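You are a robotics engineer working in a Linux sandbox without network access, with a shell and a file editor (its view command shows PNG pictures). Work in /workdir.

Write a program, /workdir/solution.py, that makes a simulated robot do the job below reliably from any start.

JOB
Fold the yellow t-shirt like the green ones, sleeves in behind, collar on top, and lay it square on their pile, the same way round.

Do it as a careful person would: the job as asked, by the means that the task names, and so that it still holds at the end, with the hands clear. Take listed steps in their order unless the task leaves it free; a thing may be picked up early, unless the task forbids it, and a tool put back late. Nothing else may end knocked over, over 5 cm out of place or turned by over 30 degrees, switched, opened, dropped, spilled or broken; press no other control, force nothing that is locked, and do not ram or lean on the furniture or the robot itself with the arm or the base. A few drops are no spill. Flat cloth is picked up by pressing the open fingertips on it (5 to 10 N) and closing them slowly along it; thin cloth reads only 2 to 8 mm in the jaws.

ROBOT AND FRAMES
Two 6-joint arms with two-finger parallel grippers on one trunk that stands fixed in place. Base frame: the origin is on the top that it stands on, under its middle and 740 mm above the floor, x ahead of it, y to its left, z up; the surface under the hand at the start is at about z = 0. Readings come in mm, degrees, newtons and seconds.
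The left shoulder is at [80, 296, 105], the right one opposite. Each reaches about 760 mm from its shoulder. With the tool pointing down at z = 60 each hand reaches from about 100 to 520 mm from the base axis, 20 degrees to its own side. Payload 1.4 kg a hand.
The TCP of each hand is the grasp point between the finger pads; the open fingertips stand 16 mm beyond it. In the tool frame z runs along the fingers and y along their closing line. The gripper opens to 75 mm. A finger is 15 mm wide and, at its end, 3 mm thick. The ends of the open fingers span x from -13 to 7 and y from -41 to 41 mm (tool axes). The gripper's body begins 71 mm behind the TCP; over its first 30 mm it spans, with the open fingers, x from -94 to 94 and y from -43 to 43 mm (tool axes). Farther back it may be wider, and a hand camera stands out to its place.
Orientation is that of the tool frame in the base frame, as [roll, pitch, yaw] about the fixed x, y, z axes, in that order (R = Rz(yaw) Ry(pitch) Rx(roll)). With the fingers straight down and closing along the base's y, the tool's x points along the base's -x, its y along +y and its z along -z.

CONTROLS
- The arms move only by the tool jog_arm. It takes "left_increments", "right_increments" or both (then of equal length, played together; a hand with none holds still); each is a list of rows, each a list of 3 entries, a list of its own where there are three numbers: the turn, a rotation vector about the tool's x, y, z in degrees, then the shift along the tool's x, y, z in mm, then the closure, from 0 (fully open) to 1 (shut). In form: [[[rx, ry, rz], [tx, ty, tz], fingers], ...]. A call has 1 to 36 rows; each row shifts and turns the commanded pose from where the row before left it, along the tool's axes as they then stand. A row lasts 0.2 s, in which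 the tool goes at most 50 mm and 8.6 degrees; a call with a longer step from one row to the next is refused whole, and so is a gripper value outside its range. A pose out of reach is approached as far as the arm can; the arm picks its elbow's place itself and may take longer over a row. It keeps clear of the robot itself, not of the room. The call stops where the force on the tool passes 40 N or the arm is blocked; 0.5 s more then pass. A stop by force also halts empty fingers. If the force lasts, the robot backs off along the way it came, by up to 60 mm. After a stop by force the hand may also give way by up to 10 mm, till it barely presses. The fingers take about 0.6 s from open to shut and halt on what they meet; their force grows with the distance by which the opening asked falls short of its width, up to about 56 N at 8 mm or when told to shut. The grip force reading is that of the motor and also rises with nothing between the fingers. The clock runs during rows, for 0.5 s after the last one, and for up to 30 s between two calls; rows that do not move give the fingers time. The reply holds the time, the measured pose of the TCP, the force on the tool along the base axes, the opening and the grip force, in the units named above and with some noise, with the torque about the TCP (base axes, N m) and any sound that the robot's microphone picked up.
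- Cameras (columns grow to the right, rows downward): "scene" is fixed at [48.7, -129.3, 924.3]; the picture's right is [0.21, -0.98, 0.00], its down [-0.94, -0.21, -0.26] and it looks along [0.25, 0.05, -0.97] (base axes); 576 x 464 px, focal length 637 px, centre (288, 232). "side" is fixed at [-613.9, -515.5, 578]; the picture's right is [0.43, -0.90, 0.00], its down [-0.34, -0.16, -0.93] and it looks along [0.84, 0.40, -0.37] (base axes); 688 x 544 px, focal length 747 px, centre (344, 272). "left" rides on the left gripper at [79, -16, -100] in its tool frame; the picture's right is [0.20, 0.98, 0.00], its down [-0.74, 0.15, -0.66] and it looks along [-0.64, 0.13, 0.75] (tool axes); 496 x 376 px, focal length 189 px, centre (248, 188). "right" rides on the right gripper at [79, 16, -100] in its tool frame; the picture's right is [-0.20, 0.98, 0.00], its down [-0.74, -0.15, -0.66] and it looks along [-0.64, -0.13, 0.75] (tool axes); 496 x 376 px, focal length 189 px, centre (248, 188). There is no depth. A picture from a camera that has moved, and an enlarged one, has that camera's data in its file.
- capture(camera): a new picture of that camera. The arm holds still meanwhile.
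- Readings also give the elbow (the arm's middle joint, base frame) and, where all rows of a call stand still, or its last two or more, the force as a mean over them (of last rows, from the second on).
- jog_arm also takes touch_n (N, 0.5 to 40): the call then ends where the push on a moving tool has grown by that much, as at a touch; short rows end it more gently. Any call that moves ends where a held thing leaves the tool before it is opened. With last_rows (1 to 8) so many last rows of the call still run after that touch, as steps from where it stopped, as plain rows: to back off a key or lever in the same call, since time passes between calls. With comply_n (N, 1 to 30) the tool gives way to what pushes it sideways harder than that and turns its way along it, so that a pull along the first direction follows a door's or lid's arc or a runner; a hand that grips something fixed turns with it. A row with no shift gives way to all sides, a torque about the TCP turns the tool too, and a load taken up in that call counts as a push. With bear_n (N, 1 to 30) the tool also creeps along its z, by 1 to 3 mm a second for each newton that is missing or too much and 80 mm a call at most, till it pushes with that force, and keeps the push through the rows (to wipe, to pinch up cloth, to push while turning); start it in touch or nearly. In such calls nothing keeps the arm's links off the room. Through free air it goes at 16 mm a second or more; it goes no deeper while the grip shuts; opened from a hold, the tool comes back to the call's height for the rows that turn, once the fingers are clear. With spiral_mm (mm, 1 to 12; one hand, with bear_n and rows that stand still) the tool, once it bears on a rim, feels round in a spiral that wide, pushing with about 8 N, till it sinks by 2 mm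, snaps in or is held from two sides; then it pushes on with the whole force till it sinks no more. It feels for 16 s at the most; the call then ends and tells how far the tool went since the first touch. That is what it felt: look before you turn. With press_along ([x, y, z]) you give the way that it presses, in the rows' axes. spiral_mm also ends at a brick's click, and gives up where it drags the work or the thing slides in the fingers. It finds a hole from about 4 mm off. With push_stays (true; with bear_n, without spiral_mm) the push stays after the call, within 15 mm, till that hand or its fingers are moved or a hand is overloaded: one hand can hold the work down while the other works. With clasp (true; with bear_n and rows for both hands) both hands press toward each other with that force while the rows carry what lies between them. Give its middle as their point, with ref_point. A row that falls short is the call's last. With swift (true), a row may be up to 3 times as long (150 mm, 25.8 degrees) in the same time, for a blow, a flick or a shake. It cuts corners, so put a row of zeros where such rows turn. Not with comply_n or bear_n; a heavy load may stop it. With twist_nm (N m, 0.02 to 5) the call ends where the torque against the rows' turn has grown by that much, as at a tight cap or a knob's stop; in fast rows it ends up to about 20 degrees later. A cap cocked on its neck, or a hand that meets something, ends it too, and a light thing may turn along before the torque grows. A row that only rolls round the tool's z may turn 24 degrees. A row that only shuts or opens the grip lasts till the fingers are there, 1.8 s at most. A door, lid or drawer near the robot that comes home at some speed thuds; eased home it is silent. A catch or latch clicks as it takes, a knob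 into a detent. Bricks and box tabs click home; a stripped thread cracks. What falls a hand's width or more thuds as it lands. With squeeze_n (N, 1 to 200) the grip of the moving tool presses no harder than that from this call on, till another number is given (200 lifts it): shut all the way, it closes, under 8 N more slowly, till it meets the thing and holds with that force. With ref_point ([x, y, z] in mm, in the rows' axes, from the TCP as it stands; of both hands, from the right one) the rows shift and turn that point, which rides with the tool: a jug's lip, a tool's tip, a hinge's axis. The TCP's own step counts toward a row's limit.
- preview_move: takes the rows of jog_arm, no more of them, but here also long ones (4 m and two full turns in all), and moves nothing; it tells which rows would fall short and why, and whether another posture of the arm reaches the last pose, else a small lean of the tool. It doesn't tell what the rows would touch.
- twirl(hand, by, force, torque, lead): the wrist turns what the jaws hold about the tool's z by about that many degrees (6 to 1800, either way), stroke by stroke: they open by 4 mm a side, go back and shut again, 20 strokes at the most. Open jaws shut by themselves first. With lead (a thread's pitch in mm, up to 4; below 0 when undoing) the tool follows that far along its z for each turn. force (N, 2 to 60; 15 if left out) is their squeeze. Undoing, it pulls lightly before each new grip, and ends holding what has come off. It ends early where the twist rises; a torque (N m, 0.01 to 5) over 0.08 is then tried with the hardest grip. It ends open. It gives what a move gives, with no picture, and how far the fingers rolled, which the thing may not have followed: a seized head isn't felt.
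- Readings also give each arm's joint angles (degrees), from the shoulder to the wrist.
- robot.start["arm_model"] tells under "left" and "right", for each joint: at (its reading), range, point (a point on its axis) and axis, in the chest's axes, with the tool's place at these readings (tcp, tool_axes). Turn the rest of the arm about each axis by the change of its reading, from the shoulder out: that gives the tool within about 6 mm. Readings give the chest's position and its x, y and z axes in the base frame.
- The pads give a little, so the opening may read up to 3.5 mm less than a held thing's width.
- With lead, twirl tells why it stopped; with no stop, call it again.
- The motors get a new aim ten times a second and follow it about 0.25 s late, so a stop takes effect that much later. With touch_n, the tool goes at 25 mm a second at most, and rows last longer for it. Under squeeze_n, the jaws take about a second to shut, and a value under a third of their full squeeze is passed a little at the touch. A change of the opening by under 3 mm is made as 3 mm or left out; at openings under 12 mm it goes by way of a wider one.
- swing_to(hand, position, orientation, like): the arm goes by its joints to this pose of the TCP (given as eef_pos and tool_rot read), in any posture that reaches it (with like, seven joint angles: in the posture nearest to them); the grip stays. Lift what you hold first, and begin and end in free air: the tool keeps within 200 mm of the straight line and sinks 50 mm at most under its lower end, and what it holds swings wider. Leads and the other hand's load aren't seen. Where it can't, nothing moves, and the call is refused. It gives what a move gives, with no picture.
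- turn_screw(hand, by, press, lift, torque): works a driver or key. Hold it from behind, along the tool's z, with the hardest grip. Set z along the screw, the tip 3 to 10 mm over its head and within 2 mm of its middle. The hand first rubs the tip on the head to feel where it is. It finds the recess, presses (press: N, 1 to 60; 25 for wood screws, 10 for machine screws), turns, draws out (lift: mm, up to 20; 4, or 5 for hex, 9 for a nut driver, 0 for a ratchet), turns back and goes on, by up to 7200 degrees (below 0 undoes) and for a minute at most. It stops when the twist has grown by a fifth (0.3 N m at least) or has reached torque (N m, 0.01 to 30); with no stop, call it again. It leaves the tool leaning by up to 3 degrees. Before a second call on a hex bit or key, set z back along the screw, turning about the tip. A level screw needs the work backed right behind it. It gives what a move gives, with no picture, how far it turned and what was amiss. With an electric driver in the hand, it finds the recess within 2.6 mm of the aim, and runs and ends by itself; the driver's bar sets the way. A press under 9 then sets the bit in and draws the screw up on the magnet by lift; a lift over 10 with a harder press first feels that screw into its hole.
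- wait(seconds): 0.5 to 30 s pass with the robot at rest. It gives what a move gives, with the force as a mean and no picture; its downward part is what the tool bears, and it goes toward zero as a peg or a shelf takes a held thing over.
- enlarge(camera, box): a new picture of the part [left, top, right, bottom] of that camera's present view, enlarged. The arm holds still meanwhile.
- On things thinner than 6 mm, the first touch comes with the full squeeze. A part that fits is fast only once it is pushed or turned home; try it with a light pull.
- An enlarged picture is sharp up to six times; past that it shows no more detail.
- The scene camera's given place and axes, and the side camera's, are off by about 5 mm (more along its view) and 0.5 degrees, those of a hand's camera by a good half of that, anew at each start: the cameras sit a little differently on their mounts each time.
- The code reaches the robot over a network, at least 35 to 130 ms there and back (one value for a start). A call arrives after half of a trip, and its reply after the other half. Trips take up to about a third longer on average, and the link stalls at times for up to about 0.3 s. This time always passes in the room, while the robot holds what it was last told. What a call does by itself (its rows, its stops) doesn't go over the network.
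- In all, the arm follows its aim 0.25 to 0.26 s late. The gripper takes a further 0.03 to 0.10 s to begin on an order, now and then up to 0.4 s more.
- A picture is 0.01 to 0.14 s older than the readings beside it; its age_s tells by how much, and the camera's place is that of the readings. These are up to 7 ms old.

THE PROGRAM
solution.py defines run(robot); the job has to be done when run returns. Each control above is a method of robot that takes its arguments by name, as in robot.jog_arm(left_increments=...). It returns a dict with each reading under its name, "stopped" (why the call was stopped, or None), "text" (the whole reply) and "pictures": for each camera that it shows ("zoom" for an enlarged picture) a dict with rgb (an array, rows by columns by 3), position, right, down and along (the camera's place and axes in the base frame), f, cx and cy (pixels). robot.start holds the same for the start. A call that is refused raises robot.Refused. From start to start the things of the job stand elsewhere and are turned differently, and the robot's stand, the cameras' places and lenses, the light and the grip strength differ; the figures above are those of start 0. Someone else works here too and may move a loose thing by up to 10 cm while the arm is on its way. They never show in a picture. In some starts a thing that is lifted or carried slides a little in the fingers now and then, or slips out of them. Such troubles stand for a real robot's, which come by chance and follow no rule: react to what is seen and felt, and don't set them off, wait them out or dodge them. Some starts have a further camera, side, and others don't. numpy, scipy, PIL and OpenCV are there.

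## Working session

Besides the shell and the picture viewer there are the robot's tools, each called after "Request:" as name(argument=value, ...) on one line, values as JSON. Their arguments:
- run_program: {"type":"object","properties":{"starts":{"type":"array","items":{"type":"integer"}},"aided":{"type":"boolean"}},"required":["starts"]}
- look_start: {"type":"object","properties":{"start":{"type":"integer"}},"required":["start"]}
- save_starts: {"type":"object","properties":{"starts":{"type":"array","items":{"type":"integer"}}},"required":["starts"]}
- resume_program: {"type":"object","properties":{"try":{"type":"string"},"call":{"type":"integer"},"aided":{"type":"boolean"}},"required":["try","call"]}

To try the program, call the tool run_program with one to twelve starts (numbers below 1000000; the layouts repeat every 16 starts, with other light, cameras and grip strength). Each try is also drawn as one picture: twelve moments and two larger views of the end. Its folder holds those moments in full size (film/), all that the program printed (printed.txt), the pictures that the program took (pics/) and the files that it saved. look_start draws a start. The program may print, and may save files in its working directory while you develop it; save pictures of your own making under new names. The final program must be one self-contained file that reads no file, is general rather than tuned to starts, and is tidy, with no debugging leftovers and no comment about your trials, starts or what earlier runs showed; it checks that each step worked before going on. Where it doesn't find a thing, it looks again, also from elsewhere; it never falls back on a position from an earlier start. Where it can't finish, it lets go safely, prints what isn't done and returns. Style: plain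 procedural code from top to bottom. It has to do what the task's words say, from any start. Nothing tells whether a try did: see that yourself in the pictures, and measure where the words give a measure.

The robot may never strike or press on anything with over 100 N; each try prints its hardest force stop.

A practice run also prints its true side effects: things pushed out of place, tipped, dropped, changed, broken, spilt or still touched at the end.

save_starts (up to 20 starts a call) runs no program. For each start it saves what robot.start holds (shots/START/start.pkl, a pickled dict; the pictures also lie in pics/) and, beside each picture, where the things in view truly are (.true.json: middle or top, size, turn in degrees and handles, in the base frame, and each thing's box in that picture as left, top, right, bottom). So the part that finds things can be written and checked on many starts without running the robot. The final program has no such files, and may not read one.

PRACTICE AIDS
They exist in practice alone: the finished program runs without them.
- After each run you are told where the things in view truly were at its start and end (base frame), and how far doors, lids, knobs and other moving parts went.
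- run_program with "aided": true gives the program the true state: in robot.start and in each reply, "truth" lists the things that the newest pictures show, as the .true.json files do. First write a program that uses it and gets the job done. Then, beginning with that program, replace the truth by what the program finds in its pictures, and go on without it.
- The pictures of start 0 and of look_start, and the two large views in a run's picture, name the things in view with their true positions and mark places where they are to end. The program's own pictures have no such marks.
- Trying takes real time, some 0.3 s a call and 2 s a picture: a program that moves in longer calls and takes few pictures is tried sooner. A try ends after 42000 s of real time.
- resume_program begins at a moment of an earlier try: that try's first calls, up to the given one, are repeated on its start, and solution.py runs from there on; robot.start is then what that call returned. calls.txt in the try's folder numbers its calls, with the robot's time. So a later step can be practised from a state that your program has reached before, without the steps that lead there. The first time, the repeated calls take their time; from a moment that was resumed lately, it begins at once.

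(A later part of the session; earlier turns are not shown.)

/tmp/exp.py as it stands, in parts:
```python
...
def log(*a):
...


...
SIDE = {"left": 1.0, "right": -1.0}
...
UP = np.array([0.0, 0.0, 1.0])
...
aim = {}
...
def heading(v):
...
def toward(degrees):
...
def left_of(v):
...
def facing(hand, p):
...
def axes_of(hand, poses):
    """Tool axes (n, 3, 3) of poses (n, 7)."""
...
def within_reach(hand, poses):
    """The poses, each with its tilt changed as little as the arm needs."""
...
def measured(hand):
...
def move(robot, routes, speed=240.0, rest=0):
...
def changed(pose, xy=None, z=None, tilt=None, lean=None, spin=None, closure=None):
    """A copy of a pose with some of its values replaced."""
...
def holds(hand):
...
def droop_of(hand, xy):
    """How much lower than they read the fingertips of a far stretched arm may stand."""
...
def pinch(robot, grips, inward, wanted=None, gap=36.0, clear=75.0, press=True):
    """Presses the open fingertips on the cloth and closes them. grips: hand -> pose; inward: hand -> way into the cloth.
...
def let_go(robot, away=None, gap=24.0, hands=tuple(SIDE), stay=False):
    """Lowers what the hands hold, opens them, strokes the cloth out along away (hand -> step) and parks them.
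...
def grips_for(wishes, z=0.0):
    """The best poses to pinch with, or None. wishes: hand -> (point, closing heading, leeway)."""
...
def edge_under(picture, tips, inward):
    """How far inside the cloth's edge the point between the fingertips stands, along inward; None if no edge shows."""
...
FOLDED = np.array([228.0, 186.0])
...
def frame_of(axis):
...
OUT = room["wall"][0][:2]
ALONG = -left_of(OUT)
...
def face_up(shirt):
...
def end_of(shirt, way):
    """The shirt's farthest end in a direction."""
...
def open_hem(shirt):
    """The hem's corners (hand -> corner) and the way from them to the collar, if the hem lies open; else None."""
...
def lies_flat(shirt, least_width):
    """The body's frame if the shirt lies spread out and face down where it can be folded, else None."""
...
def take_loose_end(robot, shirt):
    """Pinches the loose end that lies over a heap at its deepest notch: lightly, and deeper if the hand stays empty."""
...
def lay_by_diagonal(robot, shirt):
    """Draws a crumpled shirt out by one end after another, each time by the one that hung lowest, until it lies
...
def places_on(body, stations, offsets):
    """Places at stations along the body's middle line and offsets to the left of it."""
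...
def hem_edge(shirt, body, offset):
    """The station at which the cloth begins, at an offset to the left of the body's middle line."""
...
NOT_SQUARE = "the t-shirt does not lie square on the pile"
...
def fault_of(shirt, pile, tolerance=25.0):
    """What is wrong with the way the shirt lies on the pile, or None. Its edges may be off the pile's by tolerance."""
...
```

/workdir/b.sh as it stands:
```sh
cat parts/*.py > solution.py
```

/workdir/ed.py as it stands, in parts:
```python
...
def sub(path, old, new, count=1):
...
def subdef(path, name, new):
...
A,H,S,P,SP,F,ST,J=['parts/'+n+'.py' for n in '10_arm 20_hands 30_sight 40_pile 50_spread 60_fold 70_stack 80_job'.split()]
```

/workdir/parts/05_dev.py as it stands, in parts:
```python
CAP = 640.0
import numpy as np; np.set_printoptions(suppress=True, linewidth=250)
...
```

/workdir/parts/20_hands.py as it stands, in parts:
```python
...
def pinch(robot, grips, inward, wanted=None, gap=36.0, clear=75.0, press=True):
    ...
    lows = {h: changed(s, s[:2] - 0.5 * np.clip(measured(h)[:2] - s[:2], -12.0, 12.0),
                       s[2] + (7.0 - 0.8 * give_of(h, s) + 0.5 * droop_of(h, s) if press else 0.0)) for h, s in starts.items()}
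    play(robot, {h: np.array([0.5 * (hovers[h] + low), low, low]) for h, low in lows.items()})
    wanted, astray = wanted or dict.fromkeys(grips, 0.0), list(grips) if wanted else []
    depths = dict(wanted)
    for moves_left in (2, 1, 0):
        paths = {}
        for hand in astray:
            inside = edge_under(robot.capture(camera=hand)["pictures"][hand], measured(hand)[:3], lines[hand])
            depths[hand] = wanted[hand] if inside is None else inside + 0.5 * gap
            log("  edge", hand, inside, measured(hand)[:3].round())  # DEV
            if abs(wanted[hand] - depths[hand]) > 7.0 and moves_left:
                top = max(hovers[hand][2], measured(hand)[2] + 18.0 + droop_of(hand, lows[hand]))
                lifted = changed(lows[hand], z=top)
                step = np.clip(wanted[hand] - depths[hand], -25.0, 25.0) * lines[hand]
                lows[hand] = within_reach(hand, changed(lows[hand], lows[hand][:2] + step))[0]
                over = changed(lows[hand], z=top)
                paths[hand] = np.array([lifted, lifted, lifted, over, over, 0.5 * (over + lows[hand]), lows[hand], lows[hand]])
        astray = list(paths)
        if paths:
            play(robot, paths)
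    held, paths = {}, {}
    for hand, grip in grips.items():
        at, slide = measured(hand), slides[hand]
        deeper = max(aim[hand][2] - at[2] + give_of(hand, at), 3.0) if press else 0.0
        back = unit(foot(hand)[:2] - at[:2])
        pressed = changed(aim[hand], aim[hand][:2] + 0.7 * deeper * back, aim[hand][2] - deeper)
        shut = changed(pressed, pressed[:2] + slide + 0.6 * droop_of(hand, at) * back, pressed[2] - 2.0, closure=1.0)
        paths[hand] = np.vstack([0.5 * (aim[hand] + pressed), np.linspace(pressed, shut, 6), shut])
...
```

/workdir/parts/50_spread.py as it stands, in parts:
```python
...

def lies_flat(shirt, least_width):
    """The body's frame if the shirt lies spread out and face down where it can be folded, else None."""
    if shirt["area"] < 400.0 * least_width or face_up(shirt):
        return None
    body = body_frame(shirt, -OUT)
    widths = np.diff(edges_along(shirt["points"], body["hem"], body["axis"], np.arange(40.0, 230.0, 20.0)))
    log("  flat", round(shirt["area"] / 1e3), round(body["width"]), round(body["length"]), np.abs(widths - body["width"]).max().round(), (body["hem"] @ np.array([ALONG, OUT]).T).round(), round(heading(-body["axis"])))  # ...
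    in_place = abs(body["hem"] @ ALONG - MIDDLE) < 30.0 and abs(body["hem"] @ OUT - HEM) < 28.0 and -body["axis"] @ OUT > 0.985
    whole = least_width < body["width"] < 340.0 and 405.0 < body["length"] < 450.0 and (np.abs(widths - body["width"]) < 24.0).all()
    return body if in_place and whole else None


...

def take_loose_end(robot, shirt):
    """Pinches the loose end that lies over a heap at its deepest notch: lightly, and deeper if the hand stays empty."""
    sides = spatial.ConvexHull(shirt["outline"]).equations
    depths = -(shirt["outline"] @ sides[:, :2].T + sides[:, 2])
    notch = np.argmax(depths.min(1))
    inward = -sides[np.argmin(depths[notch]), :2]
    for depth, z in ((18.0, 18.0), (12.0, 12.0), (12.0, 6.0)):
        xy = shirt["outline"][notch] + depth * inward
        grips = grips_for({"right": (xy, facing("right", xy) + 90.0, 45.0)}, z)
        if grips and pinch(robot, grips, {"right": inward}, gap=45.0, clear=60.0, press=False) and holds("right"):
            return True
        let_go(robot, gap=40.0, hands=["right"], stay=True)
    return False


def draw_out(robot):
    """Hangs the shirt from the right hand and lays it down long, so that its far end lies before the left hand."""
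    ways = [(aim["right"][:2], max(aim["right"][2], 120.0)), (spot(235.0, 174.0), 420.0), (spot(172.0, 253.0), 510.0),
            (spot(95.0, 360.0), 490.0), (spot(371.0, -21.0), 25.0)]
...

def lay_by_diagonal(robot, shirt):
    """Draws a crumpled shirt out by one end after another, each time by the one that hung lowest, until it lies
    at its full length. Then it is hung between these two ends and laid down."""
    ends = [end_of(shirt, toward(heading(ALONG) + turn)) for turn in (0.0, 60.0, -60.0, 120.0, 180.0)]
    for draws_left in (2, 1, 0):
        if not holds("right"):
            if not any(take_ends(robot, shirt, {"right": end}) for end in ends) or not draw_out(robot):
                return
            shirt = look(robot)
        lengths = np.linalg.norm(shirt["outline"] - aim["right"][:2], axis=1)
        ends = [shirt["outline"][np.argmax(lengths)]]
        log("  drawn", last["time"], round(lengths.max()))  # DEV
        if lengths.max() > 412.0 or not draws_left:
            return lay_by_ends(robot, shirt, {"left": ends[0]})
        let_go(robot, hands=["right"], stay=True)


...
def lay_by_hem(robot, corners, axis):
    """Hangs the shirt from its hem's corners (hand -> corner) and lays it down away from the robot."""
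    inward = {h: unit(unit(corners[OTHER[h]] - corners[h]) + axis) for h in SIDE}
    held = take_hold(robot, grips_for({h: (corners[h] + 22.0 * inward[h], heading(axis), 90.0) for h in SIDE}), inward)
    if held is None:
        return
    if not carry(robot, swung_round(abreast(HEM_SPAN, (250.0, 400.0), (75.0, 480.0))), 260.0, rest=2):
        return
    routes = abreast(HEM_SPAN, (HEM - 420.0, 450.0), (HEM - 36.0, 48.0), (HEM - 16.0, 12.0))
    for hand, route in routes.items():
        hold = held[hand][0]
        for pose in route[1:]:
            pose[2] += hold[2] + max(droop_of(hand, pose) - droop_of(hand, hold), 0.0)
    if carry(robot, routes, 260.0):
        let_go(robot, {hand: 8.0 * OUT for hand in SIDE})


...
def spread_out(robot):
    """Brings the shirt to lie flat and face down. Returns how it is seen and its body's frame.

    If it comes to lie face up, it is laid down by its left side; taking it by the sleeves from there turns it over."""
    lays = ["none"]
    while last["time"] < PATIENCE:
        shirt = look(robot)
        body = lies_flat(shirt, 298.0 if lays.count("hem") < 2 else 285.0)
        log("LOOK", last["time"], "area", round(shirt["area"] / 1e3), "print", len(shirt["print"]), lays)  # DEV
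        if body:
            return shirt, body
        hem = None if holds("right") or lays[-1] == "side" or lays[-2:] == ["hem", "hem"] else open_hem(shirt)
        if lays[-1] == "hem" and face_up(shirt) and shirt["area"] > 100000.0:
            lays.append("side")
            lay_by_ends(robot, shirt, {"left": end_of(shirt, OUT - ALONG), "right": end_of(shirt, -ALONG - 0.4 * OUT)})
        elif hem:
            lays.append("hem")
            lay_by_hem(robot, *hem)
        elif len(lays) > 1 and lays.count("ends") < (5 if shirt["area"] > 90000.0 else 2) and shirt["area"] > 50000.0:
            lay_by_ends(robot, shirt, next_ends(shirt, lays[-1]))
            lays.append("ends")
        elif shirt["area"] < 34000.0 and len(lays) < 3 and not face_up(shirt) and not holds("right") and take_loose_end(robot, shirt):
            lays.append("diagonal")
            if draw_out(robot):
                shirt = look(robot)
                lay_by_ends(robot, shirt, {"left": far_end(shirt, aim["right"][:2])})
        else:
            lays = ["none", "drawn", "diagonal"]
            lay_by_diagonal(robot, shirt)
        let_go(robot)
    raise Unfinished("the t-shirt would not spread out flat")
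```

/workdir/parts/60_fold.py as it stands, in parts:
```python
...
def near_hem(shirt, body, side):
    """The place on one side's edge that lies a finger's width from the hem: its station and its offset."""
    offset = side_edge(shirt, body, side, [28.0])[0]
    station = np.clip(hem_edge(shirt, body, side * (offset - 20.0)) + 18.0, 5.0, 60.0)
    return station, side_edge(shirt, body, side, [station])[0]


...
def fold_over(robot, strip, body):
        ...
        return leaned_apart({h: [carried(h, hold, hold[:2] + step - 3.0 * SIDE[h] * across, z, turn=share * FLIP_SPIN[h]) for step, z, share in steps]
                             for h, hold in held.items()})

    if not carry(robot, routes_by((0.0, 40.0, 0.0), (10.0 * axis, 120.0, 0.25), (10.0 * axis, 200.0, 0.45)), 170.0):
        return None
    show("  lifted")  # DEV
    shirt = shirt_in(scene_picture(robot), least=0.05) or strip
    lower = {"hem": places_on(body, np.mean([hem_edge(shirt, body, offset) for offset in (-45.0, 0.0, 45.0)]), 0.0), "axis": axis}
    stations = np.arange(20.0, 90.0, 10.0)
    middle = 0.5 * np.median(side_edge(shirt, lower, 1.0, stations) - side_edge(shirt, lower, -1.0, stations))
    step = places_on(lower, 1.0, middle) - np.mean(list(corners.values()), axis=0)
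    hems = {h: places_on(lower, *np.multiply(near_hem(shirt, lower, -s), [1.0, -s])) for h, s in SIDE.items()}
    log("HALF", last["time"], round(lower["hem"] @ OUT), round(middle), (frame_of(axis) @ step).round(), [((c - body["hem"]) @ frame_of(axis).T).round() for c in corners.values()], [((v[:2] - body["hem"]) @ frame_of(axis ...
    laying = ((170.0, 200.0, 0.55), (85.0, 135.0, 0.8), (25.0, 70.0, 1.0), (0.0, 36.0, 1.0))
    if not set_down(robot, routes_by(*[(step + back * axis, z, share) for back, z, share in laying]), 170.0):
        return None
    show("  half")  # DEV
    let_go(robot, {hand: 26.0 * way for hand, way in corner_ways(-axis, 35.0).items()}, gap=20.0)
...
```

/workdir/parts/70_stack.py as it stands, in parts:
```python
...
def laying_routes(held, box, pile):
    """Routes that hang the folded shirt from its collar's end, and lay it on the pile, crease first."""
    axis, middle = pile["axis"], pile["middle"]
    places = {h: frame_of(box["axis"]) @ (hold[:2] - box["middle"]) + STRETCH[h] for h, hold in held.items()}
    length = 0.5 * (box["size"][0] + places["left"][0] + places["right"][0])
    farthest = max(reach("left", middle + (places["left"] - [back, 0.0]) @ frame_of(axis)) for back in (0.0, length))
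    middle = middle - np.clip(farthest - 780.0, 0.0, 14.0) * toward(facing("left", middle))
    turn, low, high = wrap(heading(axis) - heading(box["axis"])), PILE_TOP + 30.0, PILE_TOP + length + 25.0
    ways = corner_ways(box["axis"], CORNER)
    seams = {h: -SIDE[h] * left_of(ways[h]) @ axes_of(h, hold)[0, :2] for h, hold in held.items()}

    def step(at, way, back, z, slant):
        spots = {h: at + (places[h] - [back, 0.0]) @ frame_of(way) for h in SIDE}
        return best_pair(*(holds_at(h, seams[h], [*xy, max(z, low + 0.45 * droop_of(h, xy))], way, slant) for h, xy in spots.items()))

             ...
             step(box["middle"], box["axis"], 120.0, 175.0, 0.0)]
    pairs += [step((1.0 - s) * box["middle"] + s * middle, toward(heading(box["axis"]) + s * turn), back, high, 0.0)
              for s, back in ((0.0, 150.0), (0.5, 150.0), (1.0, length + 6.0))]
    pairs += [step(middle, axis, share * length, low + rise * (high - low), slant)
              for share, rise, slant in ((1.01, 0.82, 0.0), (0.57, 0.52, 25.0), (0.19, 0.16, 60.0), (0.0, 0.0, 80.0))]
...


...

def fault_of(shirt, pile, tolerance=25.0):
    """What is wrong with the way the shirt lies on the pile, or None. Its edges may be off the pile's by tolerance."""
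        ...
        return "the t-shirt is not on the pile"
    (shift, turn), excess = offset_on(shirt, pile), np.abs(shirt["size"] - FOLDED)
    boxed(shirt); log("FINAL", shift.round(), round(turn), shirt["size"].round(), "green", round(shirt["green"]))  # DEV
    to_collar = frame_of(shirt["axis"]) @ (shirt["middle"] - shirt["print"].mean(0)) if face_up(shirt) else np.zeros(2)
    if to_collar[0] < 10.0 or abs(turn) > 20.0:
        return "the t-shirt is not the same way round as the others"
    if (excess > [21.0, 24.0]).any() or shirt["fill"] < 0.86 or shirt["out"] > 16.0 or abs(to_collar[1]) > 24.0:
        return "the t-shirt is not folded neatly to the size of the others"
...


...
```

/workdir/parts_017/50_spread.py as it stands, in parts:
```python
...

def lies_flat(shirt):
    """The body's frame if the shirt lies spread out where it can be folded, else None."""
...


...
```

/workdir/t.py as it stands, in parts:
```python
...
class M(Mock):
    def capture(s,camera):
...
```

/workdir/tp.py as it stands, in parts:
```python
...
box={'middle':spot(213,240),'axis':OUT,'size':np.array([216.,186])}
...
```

```bash
cd /workdir; diff parts_038/60_fold.py parts/60_fold.py; diff parts_038/70_stack.py parts/70_stack.py | head -40; for d in runs/03[89]*; do echo $d $(grep -e "holds" -e "left behind" $d/log.txt | tr -s ' ' | cut -c1-60); done; for k in 112 117 122 127 120; do grep -v -e truth -e green runs/039_start$k/log.txt | awk '/holds left/{n++} n==1' | head -18 | grep -v hover | cut -c1-140; done
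```

```text
12c12
<     return 96.0 - 0.04 * stations
---
>     return 92.0 - 0.026 * stations
150c150
<     held = take_corners(robot, {h: corners[h] + 10.0 * (axis + s * across) for h, s in SIDE.items()}, corner_ways(axis, 45.0), dict.fromkeys(SIDE, 28.0), 6.0)
---
>     held = take_corners(robot, {h: corners[h] + 10.0 * (axis + s * across) for h, s in SIDE.items()}, corner_ways(axis, 45.0), dict.fromkeys(SIDE, 28.0), 6.0, 2.4)
165c165
<     step = places_on(lower, -2.0, middle) - np.mean(list(corners.values()), axis=0)
---
>     step = places_on(lower, 1.0, middle) - np.mean(list(corners.values()), axis=0)
6,7c6,9
< CORNER, TAUT = 80.0, 9.0
< OFF_MIDDLE = "the t-shirt does not lie square on the pile"
---
> CORNER = 80.0
> STRETCH = {"left": np.array([-6.0, 9.0]), "right": np.array([2.0, -9.0])}
> TURNING_RADIUS = 80.0
> NOT_SQUARE = "the t-shirt does not lie square on the pile"
95c97
<     places = {h: frame_of(box["axis"]) @ (hold[:2] - box["middle"]) + [0.0, TAUT * SIDE[h]] for h, hold in held.items()}
---
>     places = {h: frame_of(box["axis"]) @ (hold[:2] - box["middle"]) + STRETCH[h] for h, hold in held.items()}
168,170c170,171
< def draw_by_edge(robot, at, step):
<     """Draws the shirt over the pile by a step, holding it at the middle of the edge that leads."""
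<     way = unit(step)
---
> def draw_by_edge(robot, at, way, step):
>     """Draws a place on the shirt's edge over the pile by a step; way leads out of that edge."""
180a182,186
> def offset_on(shirt, pile):
>     """How far the shirt is shifted along and across the pile, and how far it is turned on it."""
>     return frame_of(pile["axis"]) @ (shirt["middle"] - pile["middle"]), wrap(heading(shirt["axis"]) - heading(pile["axis"]))
> 
> 
182c188,190
<     """Draws a shirt that lies neatly on the pile, but off its middle, into place. Returns it as it is seen then, or None."""
---
>     """Draws a shirt that lies neatly on the pile, but not square, into place. Returns it as it is seen then, or None.
> 
>     It is drawn by the edge that has to lead; a hold beside the middle of that edge turns it too."""
184c192
<     for pulls_left in (2, 1, 0):
---
>     for pulls_left in (3, 2, 1, 0):
186c194
<         if fault_of(shirt, pile) != OFF_MIDDLE or not pulls_left:
---
>         if not pulls_left or fault_of(shirt, pile, 20.0) != NOT_SQUARE:
188,192c196,204
runs/038_start102 holds left [ 42. 101.] 59 98 holds right [ 44. -95.] 59 98 left behind -8.186886515062644
runs/038_start105 holds left [50. 81.] 59 99 holds right [ 45. -103.] 59 105 left behind -18.616523038478235
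runs/038_start108
runs/038_start109
runs/038_start97 holds left [52. 90.] 59 91 holds right [ 54. -87.] 59 89 left behind -41.936842196661374
runs/038_start99 holds left [54. 95.] 56 93 holds right [ 60. -92.] 57 96 left behind -33.550646836187006
runs/039_start112 holds left [66. 86.] 63 95 holds right [ 58. -98.] 55 99 left behind -49.032579572009816
runs/039_start113 holds left [45. 87.] 56 94 holds right [ 55. -93.] 56 98 left behind -48.46031004261663
runs/039_start114 holds left [56. 79.] 53 93 holds right [ 35. -91.] 50 93 left behind -29.691993578922265
runs/039_start117 holds left [77. 77.] 74 80 holds right [ 51. -90.] 51 91 left behind -39.280537169233234
runs/039_start119 holds left [76. 84.] 73 89 holds right [ 54. -89.] 52 91 left behind -34.572680243108344
runs/039_start120 holds left [65. 83.] 62 98 holds right [ 51. -98.] 54 97 left behind -47.5985294648876
runs/039_start122 holds left [58. 92.] 55 95 holds right [ 61. -87.] 58 93 left behind -50.373582591238176
runs/039_start125
runs/039_start126 holds left [52. 77.] 58 101 holds right [ 38. -101.] 58 104 left behind -31.217286517065087
runs/039_start127 holds left [66. 76.] 63 84 holds right [ 43. -98.] 53 100 holds left [74. 64.] 61 78 holds right [ 42. -108.] 41 98 left behind 13.516745897322728 holds left [ 66. 105.] 63 105 holds right [ 47. -73.] 53 93 left behind -12.241526725728097
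  holds left [66. 86.] 63 95
  holds right [ 58. -98.] 55 99
  edge left 5.5 [312. 141.   8.]
  pinch 152.6 l [330,111,7,16,-5,-72] e[5,0,16] gap 4.8
  edge right 4.5 [437.  16.   9.]
  pinch 160.8 r [424,33,10,22,17,-10] e[20,3,26] gap 5.0
  raised 164.4 l [235,30,171,72,12,-8] e[-3,-2,-4] gap 4.4 r [348,-62,166,26,51,-61] e[6,1,-9] gap 4.2
  left behind -49.032579572009816
  hung 168.3 l [326,-389,237,89,9,-2] e[1,5,7] gap 4.4 r [387,-517,224,42,55,-53] e[-4,2,-6] gap 3.8
  laid 172.4 l [475,-315,90,71,-7,-73] e[0,3,3] gap 4.3 r [536,-439,65,14,18,-52] e[-4,3,-9] gap 3.8
BOX 180.9 [ 452. -398.] 27 [222. 195.] 0.99 8
BOX 180.9 [ 452. -398.] 27 [222. 195.] 0.99 8
BOX 180.9 [ 452. -398.] 27 [222. 195.] 0.99 8
FAULT 180.9 None
  holds left [77. 77.] 74 80
  holds right [ 51. -90.] 51 91
  edge left 10.5 [316. 122.   4.]
  pinch 149.5 l [332,101,0,16,-3,-81] e[1,-1,14] gap 4.4
  edge right 15.5 [429.  16.  10.]
  pinch 157.9 r [412,32,12,19,19,-17] e[14,2,27] gap 4.4
  raised 161.5 l [253,5,173,73,20,-9] e[-2,-1,-2] gap 4.1 r [347,-73,166,26,51,-62] e[2,2,-9] gap 4.1
  left behind -39.280537169233234
  hung 164.6 l [360,-301,234,73,-10,2] e[1,2,5] gap 4.1 r [371,-417,222,42,51,-50] e[-7,5,-7] gap 4.1
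  laid 168.4 l [521,-260,90,70,-11,-66] e[-5,1,4] gap 4.1 r [536,-375,88,17,22,-33] e[-5,2,15] gap 4.1
BOX 177.2 [ 472. -333.] 19 [213. 199.] 0.98 10
BOX 177.2 [ 472. -333.] 19 [213. 199.] 0.98 10
BOX 177.2 [ 472. -333.] 19 [213. 199.] 0.98 10
FAULT 177.2 None
  holds left [58. 92.] 55 95
  holds right [ 61. -87.] 58 93
  edge left 13.5 [314. 125.   6.]
  pinch 149.7 l [329,98,5,16,-5,-71] e[6,-1,17] gap 6.7
  edge right 6.5 [432.   6.  12.]
  pinch 157.6 r [420,23,12,19,16,-7] e[16,0,25] gap 2.6
  edge right 14.5 [411.   4.  13.]
  pinch 163.3 r [405,16,12,16,17,-7] e[12,2,23] gap 7.4
  raised 166.6 l [228,20,173,73,11,-8] e[-4,-2,-2] gap 6.4 r [315,-67,164,30,51,-57] e[6,0,-11] gap 4.8
  left behind -50.373582591238176
  hung 170.0 l [353,-388,229,89,13,-6] e[-2,4,10] gap 6.1 r [447,-452,213,34,51,-62] e[-6,5,-6] gap 4.5
  laid 174.2 l [433,-246,62,53,17,-89] e[-2,1,-21] gap 6.1 r [525,-316,76,7,18,-73] e[-9,3,4] gap 4.5
BOX 184.0 [ 465. -330.] 62 [212. 192.] 0.95 11
BOX 184.0 [ 465. -330.] 62 [212. 192.] 0.95 11
STEP [-25. -42.]
  holds left [66. 76.] 63 84
  holds right [ 43. -98.] 53 100
  edge left 10.5 [349. 139.   6.]
  pinch 145.9 l [363,112,5,15,-7,-62] e[3,-1,17] gap 6.6
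  edge right 10.5 [452.  10.  12.]
  pinch 153.9 r [457,8,6,23,12,-6] e[37,-20,20] gap 0.0
  edge right 5.5 [434.   4.  12.]
  edge right 8.5 [428.   3.  12.]
  pinch 161.9 r [420,23,8,19,15,-4] e[19,-3,21] gap 0.0
BOX 167.2 [336.  48.] 42 [212. 188.] 0.96 12
  holds left [65. 83.] 62 98
  holds right [ 51. -98.] 54 97
  edge left -0.5 [299. 148.   9.]
  edge left 20.5 [310. 133.   9.]
  pinch 162.2 l [329,101,10,16,-6,-69] e[3,-1,18] gap 6.8
  edge right 3.5 [413.  19.  15.]
  pinch 170.3 r [400,32,17,16,16,-3] e[14,-4,28] gap 4.4
  raised 173.7 l [225,22,166,72,12,-6] e[-5,-4,-9] gap 6.1 r [319,-52,159,29,51,-55] e[7,1,-16] gap 3.7
  left behind -47.5985294648876
  hung 177.3 l [360,-376,232,85,9,-2] e[-3,-1,7] gap 6.1 r [429,-460,223,38,51,-55] e[-4,5,-3] gap 3.7
  laid 181.2 l [496,-275,101,64,-3,-73] e[1,2,15] gap 6.1 r [567,-368,79,19,17,-51] e[-6,2,4] gap 3.7
BOX 189.3 [ 472. -351.] 38 [202. 191.] 0.99 8
BOX 189.3 [ 472. -351.] 38 [202. 191.] 0.99 8
FAULT 189.3 the t-shirt is not folded neatly to the size of the others
  pinch 195.4 r [565,-345,60,27,0,-1] e[7,6,26] gap 4.8
```

```bash
cd /workdir; python - <<'E'
import json,numpy as np
T=np.array([[.714,-.70],[.70,.714]])
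for k in (114,125,126,120,113):
    print(k); tr=None
    for l in open(f'runs/039_start{k}/log.txt'):
        if l.startswith('   truth'): tr=json.loads(l.split()[1])
        if l.startswith('LOOK') and float(l.split()[1])>{114:220,125:90,126:330,120:360,113:220}[k]:
            c=np.array(tr[0]+[tr[1]]); q=(c[:,:2]@T.T).round().astype(int)
            print('  ',' '.join(l.split()[1:6:2]),l.split("'")[-2],'hem',q[0].tolist(),q[1].tolist(),'sl',q[2].tolist(),q[3].tolist(),'neck',q[4].tolist(),'z',c[:,2].tolist())
E
```

```text
114
   229.6 43 0 none hem [229, 301] [208, 272] sl [321, 101] [171, 137] neck [315, -2] z [2, 37, 21, 4, 45]
   262.9 55 328 diagonal hem [392, 111] [416, 124] sl [180, 298] [104, 246] neck [24, 169] z [43, 7, 8, 1, 36]
   284.2 81 0 ends hem [369, 112] [366, 128] sl [69, 142] [301, 404] neck [82, 360] z [8, 29, 3, 1, 3]
   303.8 83 310 ends hem [319, 170] [303, 285] sl [232, 323] [105, 135] neck [90, 336] z [2, 2, 3, 7, 5]
   334.3 70 109 diagonal hem [349, 264] [365, 199] sl [91, 288] [61, 259] neck [26, 139] z [2, 7, 7, 1, 26]
   355.0 80 0 ends hem [373, 249] [386, 232] sl [171, 181] [48, 299] neck [66, 112] z [6, 2, 7, 1, 2]
   380.6 90 0 hem hem [256, 444] [279, 442] sl [208, 172] [203, 115] neck [244, 51] z [5, 2, 6, 48, 2]
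   400.3 101 0 hem hem [209, 431] [229, 429] sl [207, 132] [208, 82] neck [258, 15] z [5, 2, 6, 51, 2]
   420.8 92 0 ends hem [167, 402] [217, 402] sl [203, 241] [241, 128] neck [246, 91] z [5, 2, 6, 31, 2]
   440.1 101 0 hem hem [193, 440] [231, 439] sl [228, 151] [233, 105] neck [269, 27] z [5, 2, 6, 33, 5]
   459.6 102 0 hem hem [191, 432] [224, 428] sl [212, 135] [218, 93] neck [251, 15] z [5, 2, 4, 30, 7]
   491.6 85 0 ends hem [180, 388] [244, 385] sl [256, 286] [205, 149] neck [234, 128] z [5, 2, 7, 10, 5]
   511.3 103 0 hem hem [179, 434] [243, 440] sl [233, 133] [213, 83] neck [264, 26] z [4, 2, 7, 22, 11]
   530.8 103 0 hem hem [181, 427] [243, 430] sl [222, 121] [208, 74] neck [260, 16] z [5, 2, 7, 21, 7]
   557.6 87 0 ends hem [221, 375] [308, 366] sl [296, 262] [183, 116] neck [229, 115] z [5, 2, 6, 20, 2]
   582.9 98 0 hem hem [173, 377] [272, 439] sl [278, 192] [224, 93] neck [279, 41] z [24, 2, 7, 24, 8]
   602.8 100 0 hem hem [65, 395] [124, 434] sl [225, 198] [207, 87] neck [276, 57] z [6, 2, 7, 24, 9]
   621.5 71 0 ends hem [34, 221] [81, 282] sl [325, 299] [306, 128] neck [371, 100] z [5, 2, 8, 32, 10]
   641.0 87 0 hem hem [262, 450] [189, 434] sl [215, 106] [251, 119] neck [228, 125] z [2, 11, 41, 14, 2]
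125
   98.7 70 36 diagonal hem [-11, 161] [71, 180] sl [328, 177] [236, 359] neck [416, 209] z [6, 13, 22, 7, 2]
   122.2 114 0 ends hem [37, 104] [6, 338] sl [233, 312] [371, 129] neck [406, 304] z [14, 2, 3, 26, 4]
   141.6 133 455 hem hem [58, 408] [7, 175] sl [300, 44] [367, 454] neck [430, 231] z [17, 2, 1, 3, 2]
   169.0 100 421 side hem [48, 113] [323, 89] sl [380, 339] [13, 411] neck [190, 423] z [10, 16, 1, 2, 2]
   203.7 87 0 ends hem [357, 327] [356, 110] sl [163, 296] [17, 399] neck [18, 150] z [2, 21, 19, 8, 29]
   241.9 71 0 diagonal hem [284, 325] [406, 109] sl [370, 344] [16, 148] neck [115, 301] z [7, 3, 1, 36, 2]
   272.3 89 0 ends hem [50, 393] [297, 333] sl [389, 210] [48, 89] neck [241, 170] z [2, 2, 1, 23, 6]
   292.7 115 0 hem hem [65, 432] [340, 373] sl [417, 160] [69, 84] neck [315, 75] z [2, 2, 10, 4, 2]
   312.3 116 0 hem hem [61, 429] [338, 371] sl [402, 147] [58, 79] neck [310, 66] z [2, 2, 10, 4, 2]
   332.5 96 0 ends hem [80, 440] [346, 447] sl [367, 98] [57, 119] neck [215, 172] z [4, 5, 5, 1, 17]
   359.0 122 0 hem hem [62, 429] [350, 443] sl [317, 161] [74, 86] neck [234, 20] z [2, 5, 1, 3, 2]
   442.7 45 336 none hem [99, 306] [254, 309] sl [289, 161] [114, 270] neck [203, 340] z [2, 14, 24, 20, 2]
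   503.6 85 104 diagonal hem [422, 109] [330, 349] sl [6, 278] [107, 231] neck [4, 129] z [21, 2, 2, 1, 13]
   523.3 119 298 hem hem [363, 432] [86, 435] sl [46, 69] [362, 83] neck [247, 66] z [5, 2, 4, 6, 5]
   551.8 107 371 side hem [30, 287] [64, 130] sl [354, 88] [264, 388] neck [351, 343] z [2, 24, 1, 1, 2]
   580.5 87 0 ends hem [28, 380] [290, 356] sl [370, 117] [85, 208] neck [173, 171] z [2, 9, 11, 20, 40]
   606.5 68 0 ends hem [84, 186] [78, 286] sl [231, 361] [306, 177] neck [369, 222] z [11, 8, 1, 23, 2]
   636.9 51 0 diagonal hem [21, 237] [34, 241] sl [288, 264] [283, 320] neck [404, 115] z [8, 14, 18, 4, 7]
126
   340.1 42 0 none hem [143, 233] [218, 287] sl [294, 124] [126, 109] neck [344, -9] z [1, 17, 20, 21, 13]
   389.3 40 0 diagonal hem [277, 167] [297, 148] sl [101, 273] [114, 207] neck [35, 142] z [22, 7, 3, 1, 8]
   445.3 51 0 diagonal hem [49, 141] [35, 171] sl [300, 196] [236, 128] neck [366, 192] z [18, 2, 1, 1, 25]
   476.4 64 0 ends hem [91, 136] [118, 255] sl [387, 191] [182, 324] neck [374, 186] z [4, 18, 25, 3, 2]
   506.1 83 0 ends hem [260, 122] [137, 84] sl [118, 382] [272, 284] neck [226, 443] z [4, 2, 18, 1, 9]
   545.3 47 199 diagonal hem [198, 222] [282, 95] sl [281, 128] [104, 239] neck [211, 220] z [43, 40, 2, 9, 5]
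   608.8 85 0 diagonal hem [95, 222] [22, 184] sl [182, 407] [343, 134] neck [382, 259] z [22, 2, 10, 11, 4]
   637.2 102 0 ends hem [358, 427] [53, 399] sl [56, 134] [416, 154] neck [275, 169] z [2, 8, 22, 1, 16]
120
   371.7 47 325 none hem [180, 355] [309, 313] sl [262, 321] [155, 254] neck [213, 390] z [9, 2, 17, 15, 2]
   451.6 47 0 diagonal hem [72, 237] [67, 165] sl [187, 165] [190, 156] neck [274, 146] z [3, 20, 37, 2, 15]
   525.3 103 0 diagonal hem [397, 420] [84, 407] sl [13, 143] [442, 113] neck [235, 187] z [2, 2, 28, 10, 10]
   544.9 135 405 hem hem [383, 429] [63, 430] sl [12, 108] [401, 118] neck [231, 61] z [2, 15, 8, 1, 1]
   576.7 107 220 side hem [17, 382] [39, 126] sl [292, 121] [295, 399] neck [412, 257] z [13, 11, 2, 3, 2]
   603.2 85 0 ends hem [75, 386] [373, 322] sl [353, 127] [43, 172] neck [242, 213] z [2, 1, 3, 13, 36]
   633.3 104 0 ends hem [27, 144] [53, 376] sl [319, 410] [310, 118] neck [401, 260] z [9, 6, 1, 23, 2]
113
   227.3 50 376 none hem [93, 353] [242, 335] sl [230, 280] [98, 257] neck [192, 387] z [5, 6, 13, 15, 2]
   258.9 91 386 diagonal hem [255, 164] [370, 66] sl [319, 386] [-19, 130] neck [79, 336] z [2, 7, 10, 21, 2]
   280.8 119 395 ends hem [378, 401] [65, 436] sl [71, 146] [384, 56] neck [146, 63] z [4, 1, 14, 12, 2]
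   300.9 128 416 hem hem [376, 429] [60, 431] sl [27, 118] [401, 114] neck [202, 65] z [2, 1, 13, 1, 5]
   327.9 100 391 side hem [-2, 339] [86, 162] sl [320, 75] [290, 407] neck [362, 318] z [2, 31, 14, 1, 2]
   354.6 94 10 ends hem [1, 361] [312, 399] sl [396, 112] [3, 167] neck [215, 241] z [2, 10, 2, 29, 7]
   378.6 130 0 hem hem [51, 424] [368, 433] sl [362, 110] [65, 118] neck [219, 24] z [7, 7, 1, 1, 2]
   557.8 52 0 none hem [163, 283] [235, 273] sl [331, 107] [143, 111] neck [360, -11] z [3, 15, 31, 23, 27]
   592.2 57 0 diagonal hem [413, 109] [178, 101] sl [-7, 259] [109, 152] neck [3, 129] z [15, 24, 7, 7, 24]
   618.2 91 0 ends hem [420, 136] [256, 237] sl [-11, 153] [314, 417] neck [74, 332] z [18, 2, 23, 8, 2]
```

```bash
cd /workdir; cat ed.py; python - <<'E'
from ed import *
subdef(SP,'take_loose_end','''def take_loose_end(robot, shirt):
    """Pinches the loose end that lies over a heap at its deepest notch: lightly, and deeper if the hand stays empty.

    One finger is set well past the end, so that it gathers the end instead of sliding over it."""
    sides = spatial.ConvexHull(shirt["outline"]).equations
    depths = -(shirt["outline"] @ sides[:, :2].T + sides[:, 2])
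    notch = np.argmax(depths.min(1))
    inward = -sides[np.argmin(depths[notch]), :2]
    line = -left_of(toward(facing("right", shirt["outline"][notch])))
    for depth, past, z in ((15.0, 13.0, 17.0), (12.0, 18.0, 12.0), (12.0, 13.0, 6.0)):
        xy = shirt["outline"][notch] + depth * inward + np.copysign(past, line @ inward) * line
        grips = grips_for({"right": (xy, heading(line), 45.0)}, z)
        if grips and pinch(robot, grips, {"right": inward}, gap=62.0, clear=60.0, press=False) and holds("right"):
            if move(robot, {"right": [changed(aim["right"], z=90.0)]}) and holds("right"):
                return True
        let_go(robot, gap=40.0, hands=["right"], stay=True)
    return False
''')
sub(SP,'def lies_flat(shirt, least_width):','def lies_flat(shirt):')
sub(SP,'if shirt["area"] < 400.0 * least_width or face_up(shirt):','if shirt["area"] < 127000.0 or face_up(shirt):')
sub(SP,'whole = least_width < body["width"]','whole = 308.0 < body["width"]')
sub(SP,'body = lies_flat(shirt, 298.0 if lays.count("hem") < 2 else 285.0)','body = lies_flat(shirt)')
sub(SP,'let_go(robot, {hand: 8.0 * OUT for hand in SIDE})','let_go(robot, {hand: 8.0 * OUT - 12.0 * side * ALONG for hand, side in SIDE.items()})')
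sub(SP,'def lay_by_diagonal(robot, shirt):','def lay_by_diagonal(robot, shirt, way):')
sub(SP,'''    at its full length. Then it is hung between these two ends and laid down."""
    ends = [end_of(shirt, toward(heading(ALONG) + turn)) for turn in (0.0, 60.0, -60.0, 120.0, 180.0)]''','''    at its full length. Then it is hung between these two ends and laid down. It is first taken at its end toward way."""
    ends = [end_of(shirt, toward(heading(way) + turn)) for turn in (0.0, -60.0, 60.0, -120.0, 180.0)]''')
sub(SP,'''        hem = None if holds("right") or lays[-1] == "side" or lays[-2:] == ["hem", "hem"] else open_hem(shirt)
''','''        stuck = lays.count("hem") - lays.count("side") > 3
        hem = None if holds("right") or stuck or lays[-1] == "side" or lays[-2:] == ["hem", "hem"] else open_hem(shirt)
''')
sub(SP,'''elif len(lays) > 1 and lays.count("ends") < (5 if shirt["area"] > 90000.0 else 2) and shirt["area"] > 50000.0:''','''elif len(lays) > 1 and not stuck and lays.count("ends") < (5 if shirt["area"] > 90000.0 else 2) and shirt["area"] > 60000.0:''')
sub(SP,'''            lays = ["none", "drawn", "diagonal"]
            lay_by_diagonal(robot, shirt)
''','''            lay_by_diagonal(robot, shirt, OUT if lays[-1] == "diagonal" else -OUT if lays[-1] == "hem" else ALONG)
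            lays = ["none", "drawn", "diagonal"]
''')
sub(H,'''            inside = edge_under(robot.capture(camera=hand)["pictures"][hand], measured(hand)[:3], lines[hand])
''','''            lowest = measured(hand)[:3] - 10.0 * abs(axes_of(hand, measured(hand))[0, 2, 0]) * UP
            inside = edge_under(robot.capture(camera=hand)["pictures"][hand], lowest, lines[hand])
''')
sub(H,'''            if abs(wanted[hand] - depths[hand]) > 7.0 and moves_left:
                top = max(hovers[hand][2], measured(hand)[2] + 18.0 + droop_of(hand, lows[hand]))
                lifted = changed(lows[hand], z=top)
                step = np.clip(wanted[hand] - depths[hand], -25.0, 25.0) * lines[hand]
                lows[hand] = within_reach(hand, changed(lows[hand], lows[hand][:2] + step))[0]
                over = changed(lows[hand], z=top)
                paths[hand] = np.array([lifted, lifted, lifted, over, over, 0.5 * (over + lows[hand]), lows[hand], lows[hand]])
''','''            step = np.clip(wanted[hand] - depths[hand], -25.0, 25.0)
            low = within_reach(hand, changed(lows[hand], lows[hand][:2] + step * lines[hand]))[0]
            if abs(step) > 7.0 and moves_left and np.linalg.norm(low[:2]) > 122.0:
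                top = max(hovers[hand][2], measured(hand)[2] + 18.0 + droop_of(hand, low))
                lifted, over, lows[hand] = changed(lows[hand], z=top), changed(low, z=top), low
                paths[hand] = np.array([lifted, lifted, lifted, over, over, 0.5 * (over + low), low, low])
''')
sub(F,'''    station = np.clip(hem_edge(shirt, body, side * (offset - 20.0)) + 18.0, 5.0, 60.0)
''','''    station = np.clip(hem_edge(shirt, body, side * (offset - 20.0)) + 18.0, 5.0, 60.0)
    station += droop_of("left", places_on(body, station, side * (offset - 20.0)))
''')
sub(F,'''lies a finger's width from the hem: its station and its offset."""
    offset =''','''lies a finger's width from the hem, more at a far reach: its station and its offset."""
    offset =''')
sub(F,'stations = np.arange(20.0, 90.0, 10.0)\n    middle','stations = np.arange(15.0, 70.0, 10.0)\n    middle')
sub(F,'places_on(lower, 1.0, middle)','places_on(lower, -3.0, middle + 6.0)')
sub(ST,'STRETCH = {"left": np.array([-6.0, 9.0]), "right": np.array([2.0, -9.0])}','STRETCH = {"left": np.array([-4.0, 9.0]), "right": np.array([5.0, -9.0])}')
sub(ST,'''    """Routes that hang the folded shirt from its collar's end, and lay it on the pile, crease first."""
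    axis, middle = pile["axis"], pile["middle"]
''','''    """Routes that hang the folded shirt from its collar's end, and lay it on the pile, crease first.

    The crease is set down a little beyond its place and drawn there, so that the shirt lies taut."""
    axis, middle = pile["axis"], pile["middle"] + 4.0 * left_of(pile["axis"])
''')
sub(ST,'for back in (0.0, length))\n','for back in (0.0, length))\n    beyond = np.array([-12.0, 7.0]) @ frame_of(axis)\n')
sub(ST,'''step((1.0 - s) * box["middle"] + s * middle, toward''','''step((1.0 - s) * box["middle"] + s * (middle + beyond), toward''')
sub(ST,'''step(middle, axis, share * length,''','''step(middle + share * beyond, axis, share * length,''')
sub(ST,'fault_of(shirt, pile, 20.0) != NOT_SQUARE','fault_of(shirt, pile) != NOT_SQUARE')
sub(ST,'def fault_of(shirt, pile, tolerance=25.0):','def fault_of(shirt, pile, tolerance=24.0):')
sub(ST,'np.abs(shirt["size"] - FOLDED)\n','np.abs(shirt["size"] - FOLDED - [0.0, SIDE_SEEN])\n')
sub(ST,'(excess > [21.0, 24.0]).any()','(excess > 21.0).any()')
sub(ST,'TURNING_RADIUS = 80.0\n','TURNING_RADIUS = 80.0\nSIDE_SEEN = 7.0\n')
sub('parts/05_dev.py','CAP = 640.0','CAP = 300.0')
E
sh b.sh; python t.py "LOOK BOX FINAL STOP REACH ARMS" 0 6 2>&1 | tail -30 | cut -c1-200; python tp.py 0 5 9 2>&1 | tail -20 | cut -c1-220
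```

```text
import re
def sub(path, old, new, count=1):
    s=open(path).read(); assert old in s, (path, old[:60]); open(path,'w').write(s.replace(old,new,count))
def subdef(path, name, new):
    s=open(path).read(); m=re.search(r'^def '+name+r'\(.*?(?=^def |^[A-Z_]+ = |^# ---|\Z)', s, re.S|re.M); assert m, name
    tail='\n\n' if m.end()<len(s) else ''
    open(path,'w').write(s[:m.start()]+(new.strip('\n')+'\n'+tail if new else '')+s[m.end():])
A,H,S,P,SP,F,ST,J=['parts/'+n+'.py' for n in '10_arm 20_hands 30_sight 40_pile 50_spread 60_fold 70_stack 80_job'.split()]
Traceback (most recent call last):
  File "/workdir/t.py", line 48, in <module>
    print('\n'.join(l[:250] for l in go(int(i)).split('\n') if any(k in l for k in sys.argv[1].split(','))))
                                     ~~^^^^^^^^
  File "/workdir/t.py", line 45, in go
    m.i=i; m.k=0; t=time.time(); g['run'](m); print('==',i,'T',m.r['time'],'cpu',round(time.time()-t,1)); return open('log.txt').read()
                                 ~~~~~~~~^^^
  File "solution.py", line 1683, in run
    do_job(robot)
    ~~~~~~^^^^^^^
  File "solution.py", line 1663, in do_job
    pack = fold_up(robot, *spread_out(robot))
                           ~~~~~~~~~~^^^^^^^
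  File "solution.py", line 1042, in spread_out
    shirt = look(robot)
  File "solution.py", line 844, in look
    shirt = shirt_in(scene_picture(robot))
                     ~~~~~~~~~~~~~^^^^^^^
  File "solution.py", line 837, in scene_picture
    reply = robot.capture(camera="scene")
  File "/workdir/t.py", line 24, in capture
    p=g['remounted'](load(fs[min(k,3)+1]),g['scene_error'](load(fs[0]))-g['room']['scene error']); s.flat=p; s.n=0
                          ~~^^^^^^^^^^^^
IndexError: list index out of range
{'left': [320.0, 96.0, 4.0, 17.0, -5.0, -74.0, 1.0], 'right': [394.0, 24.0, 4.0, 13.0, 19.0, -9.0, 1.0]} [71.87972931] [15.68578512]
0 [ 449. -400.] 746 [[11, 23, 37, 59, 3, 3, 2, 5, 2], [34, 5, 3, 2, 3, 2, 2, 1, 11]] path [np.float64(2.2), np.float64(0.7)] arms 72.0 35 [741, 740, 734, 735, 738]
5 [ 474. -321.] 714 [[11, 23, 37, 58, 57, 62, 49, 12, 3], [34, 5, 3, 3, 2, 1, 1, 5, 15]] path [np.float64(2.9), np.float64(1.2)] arms 77.0 31 [649, 649, 667, 689, 701]
9 [ 524. -372.] 777 [[11, 23, 37, 68, 5, 2, 2, 1, 2], [34, 5, 3, 2, 6, 2, 1, 17, 23]] path [np.float64(2.0), np.float64(0.7)] arms 69.0 33 [727, 727, 740, 756, 767]
```

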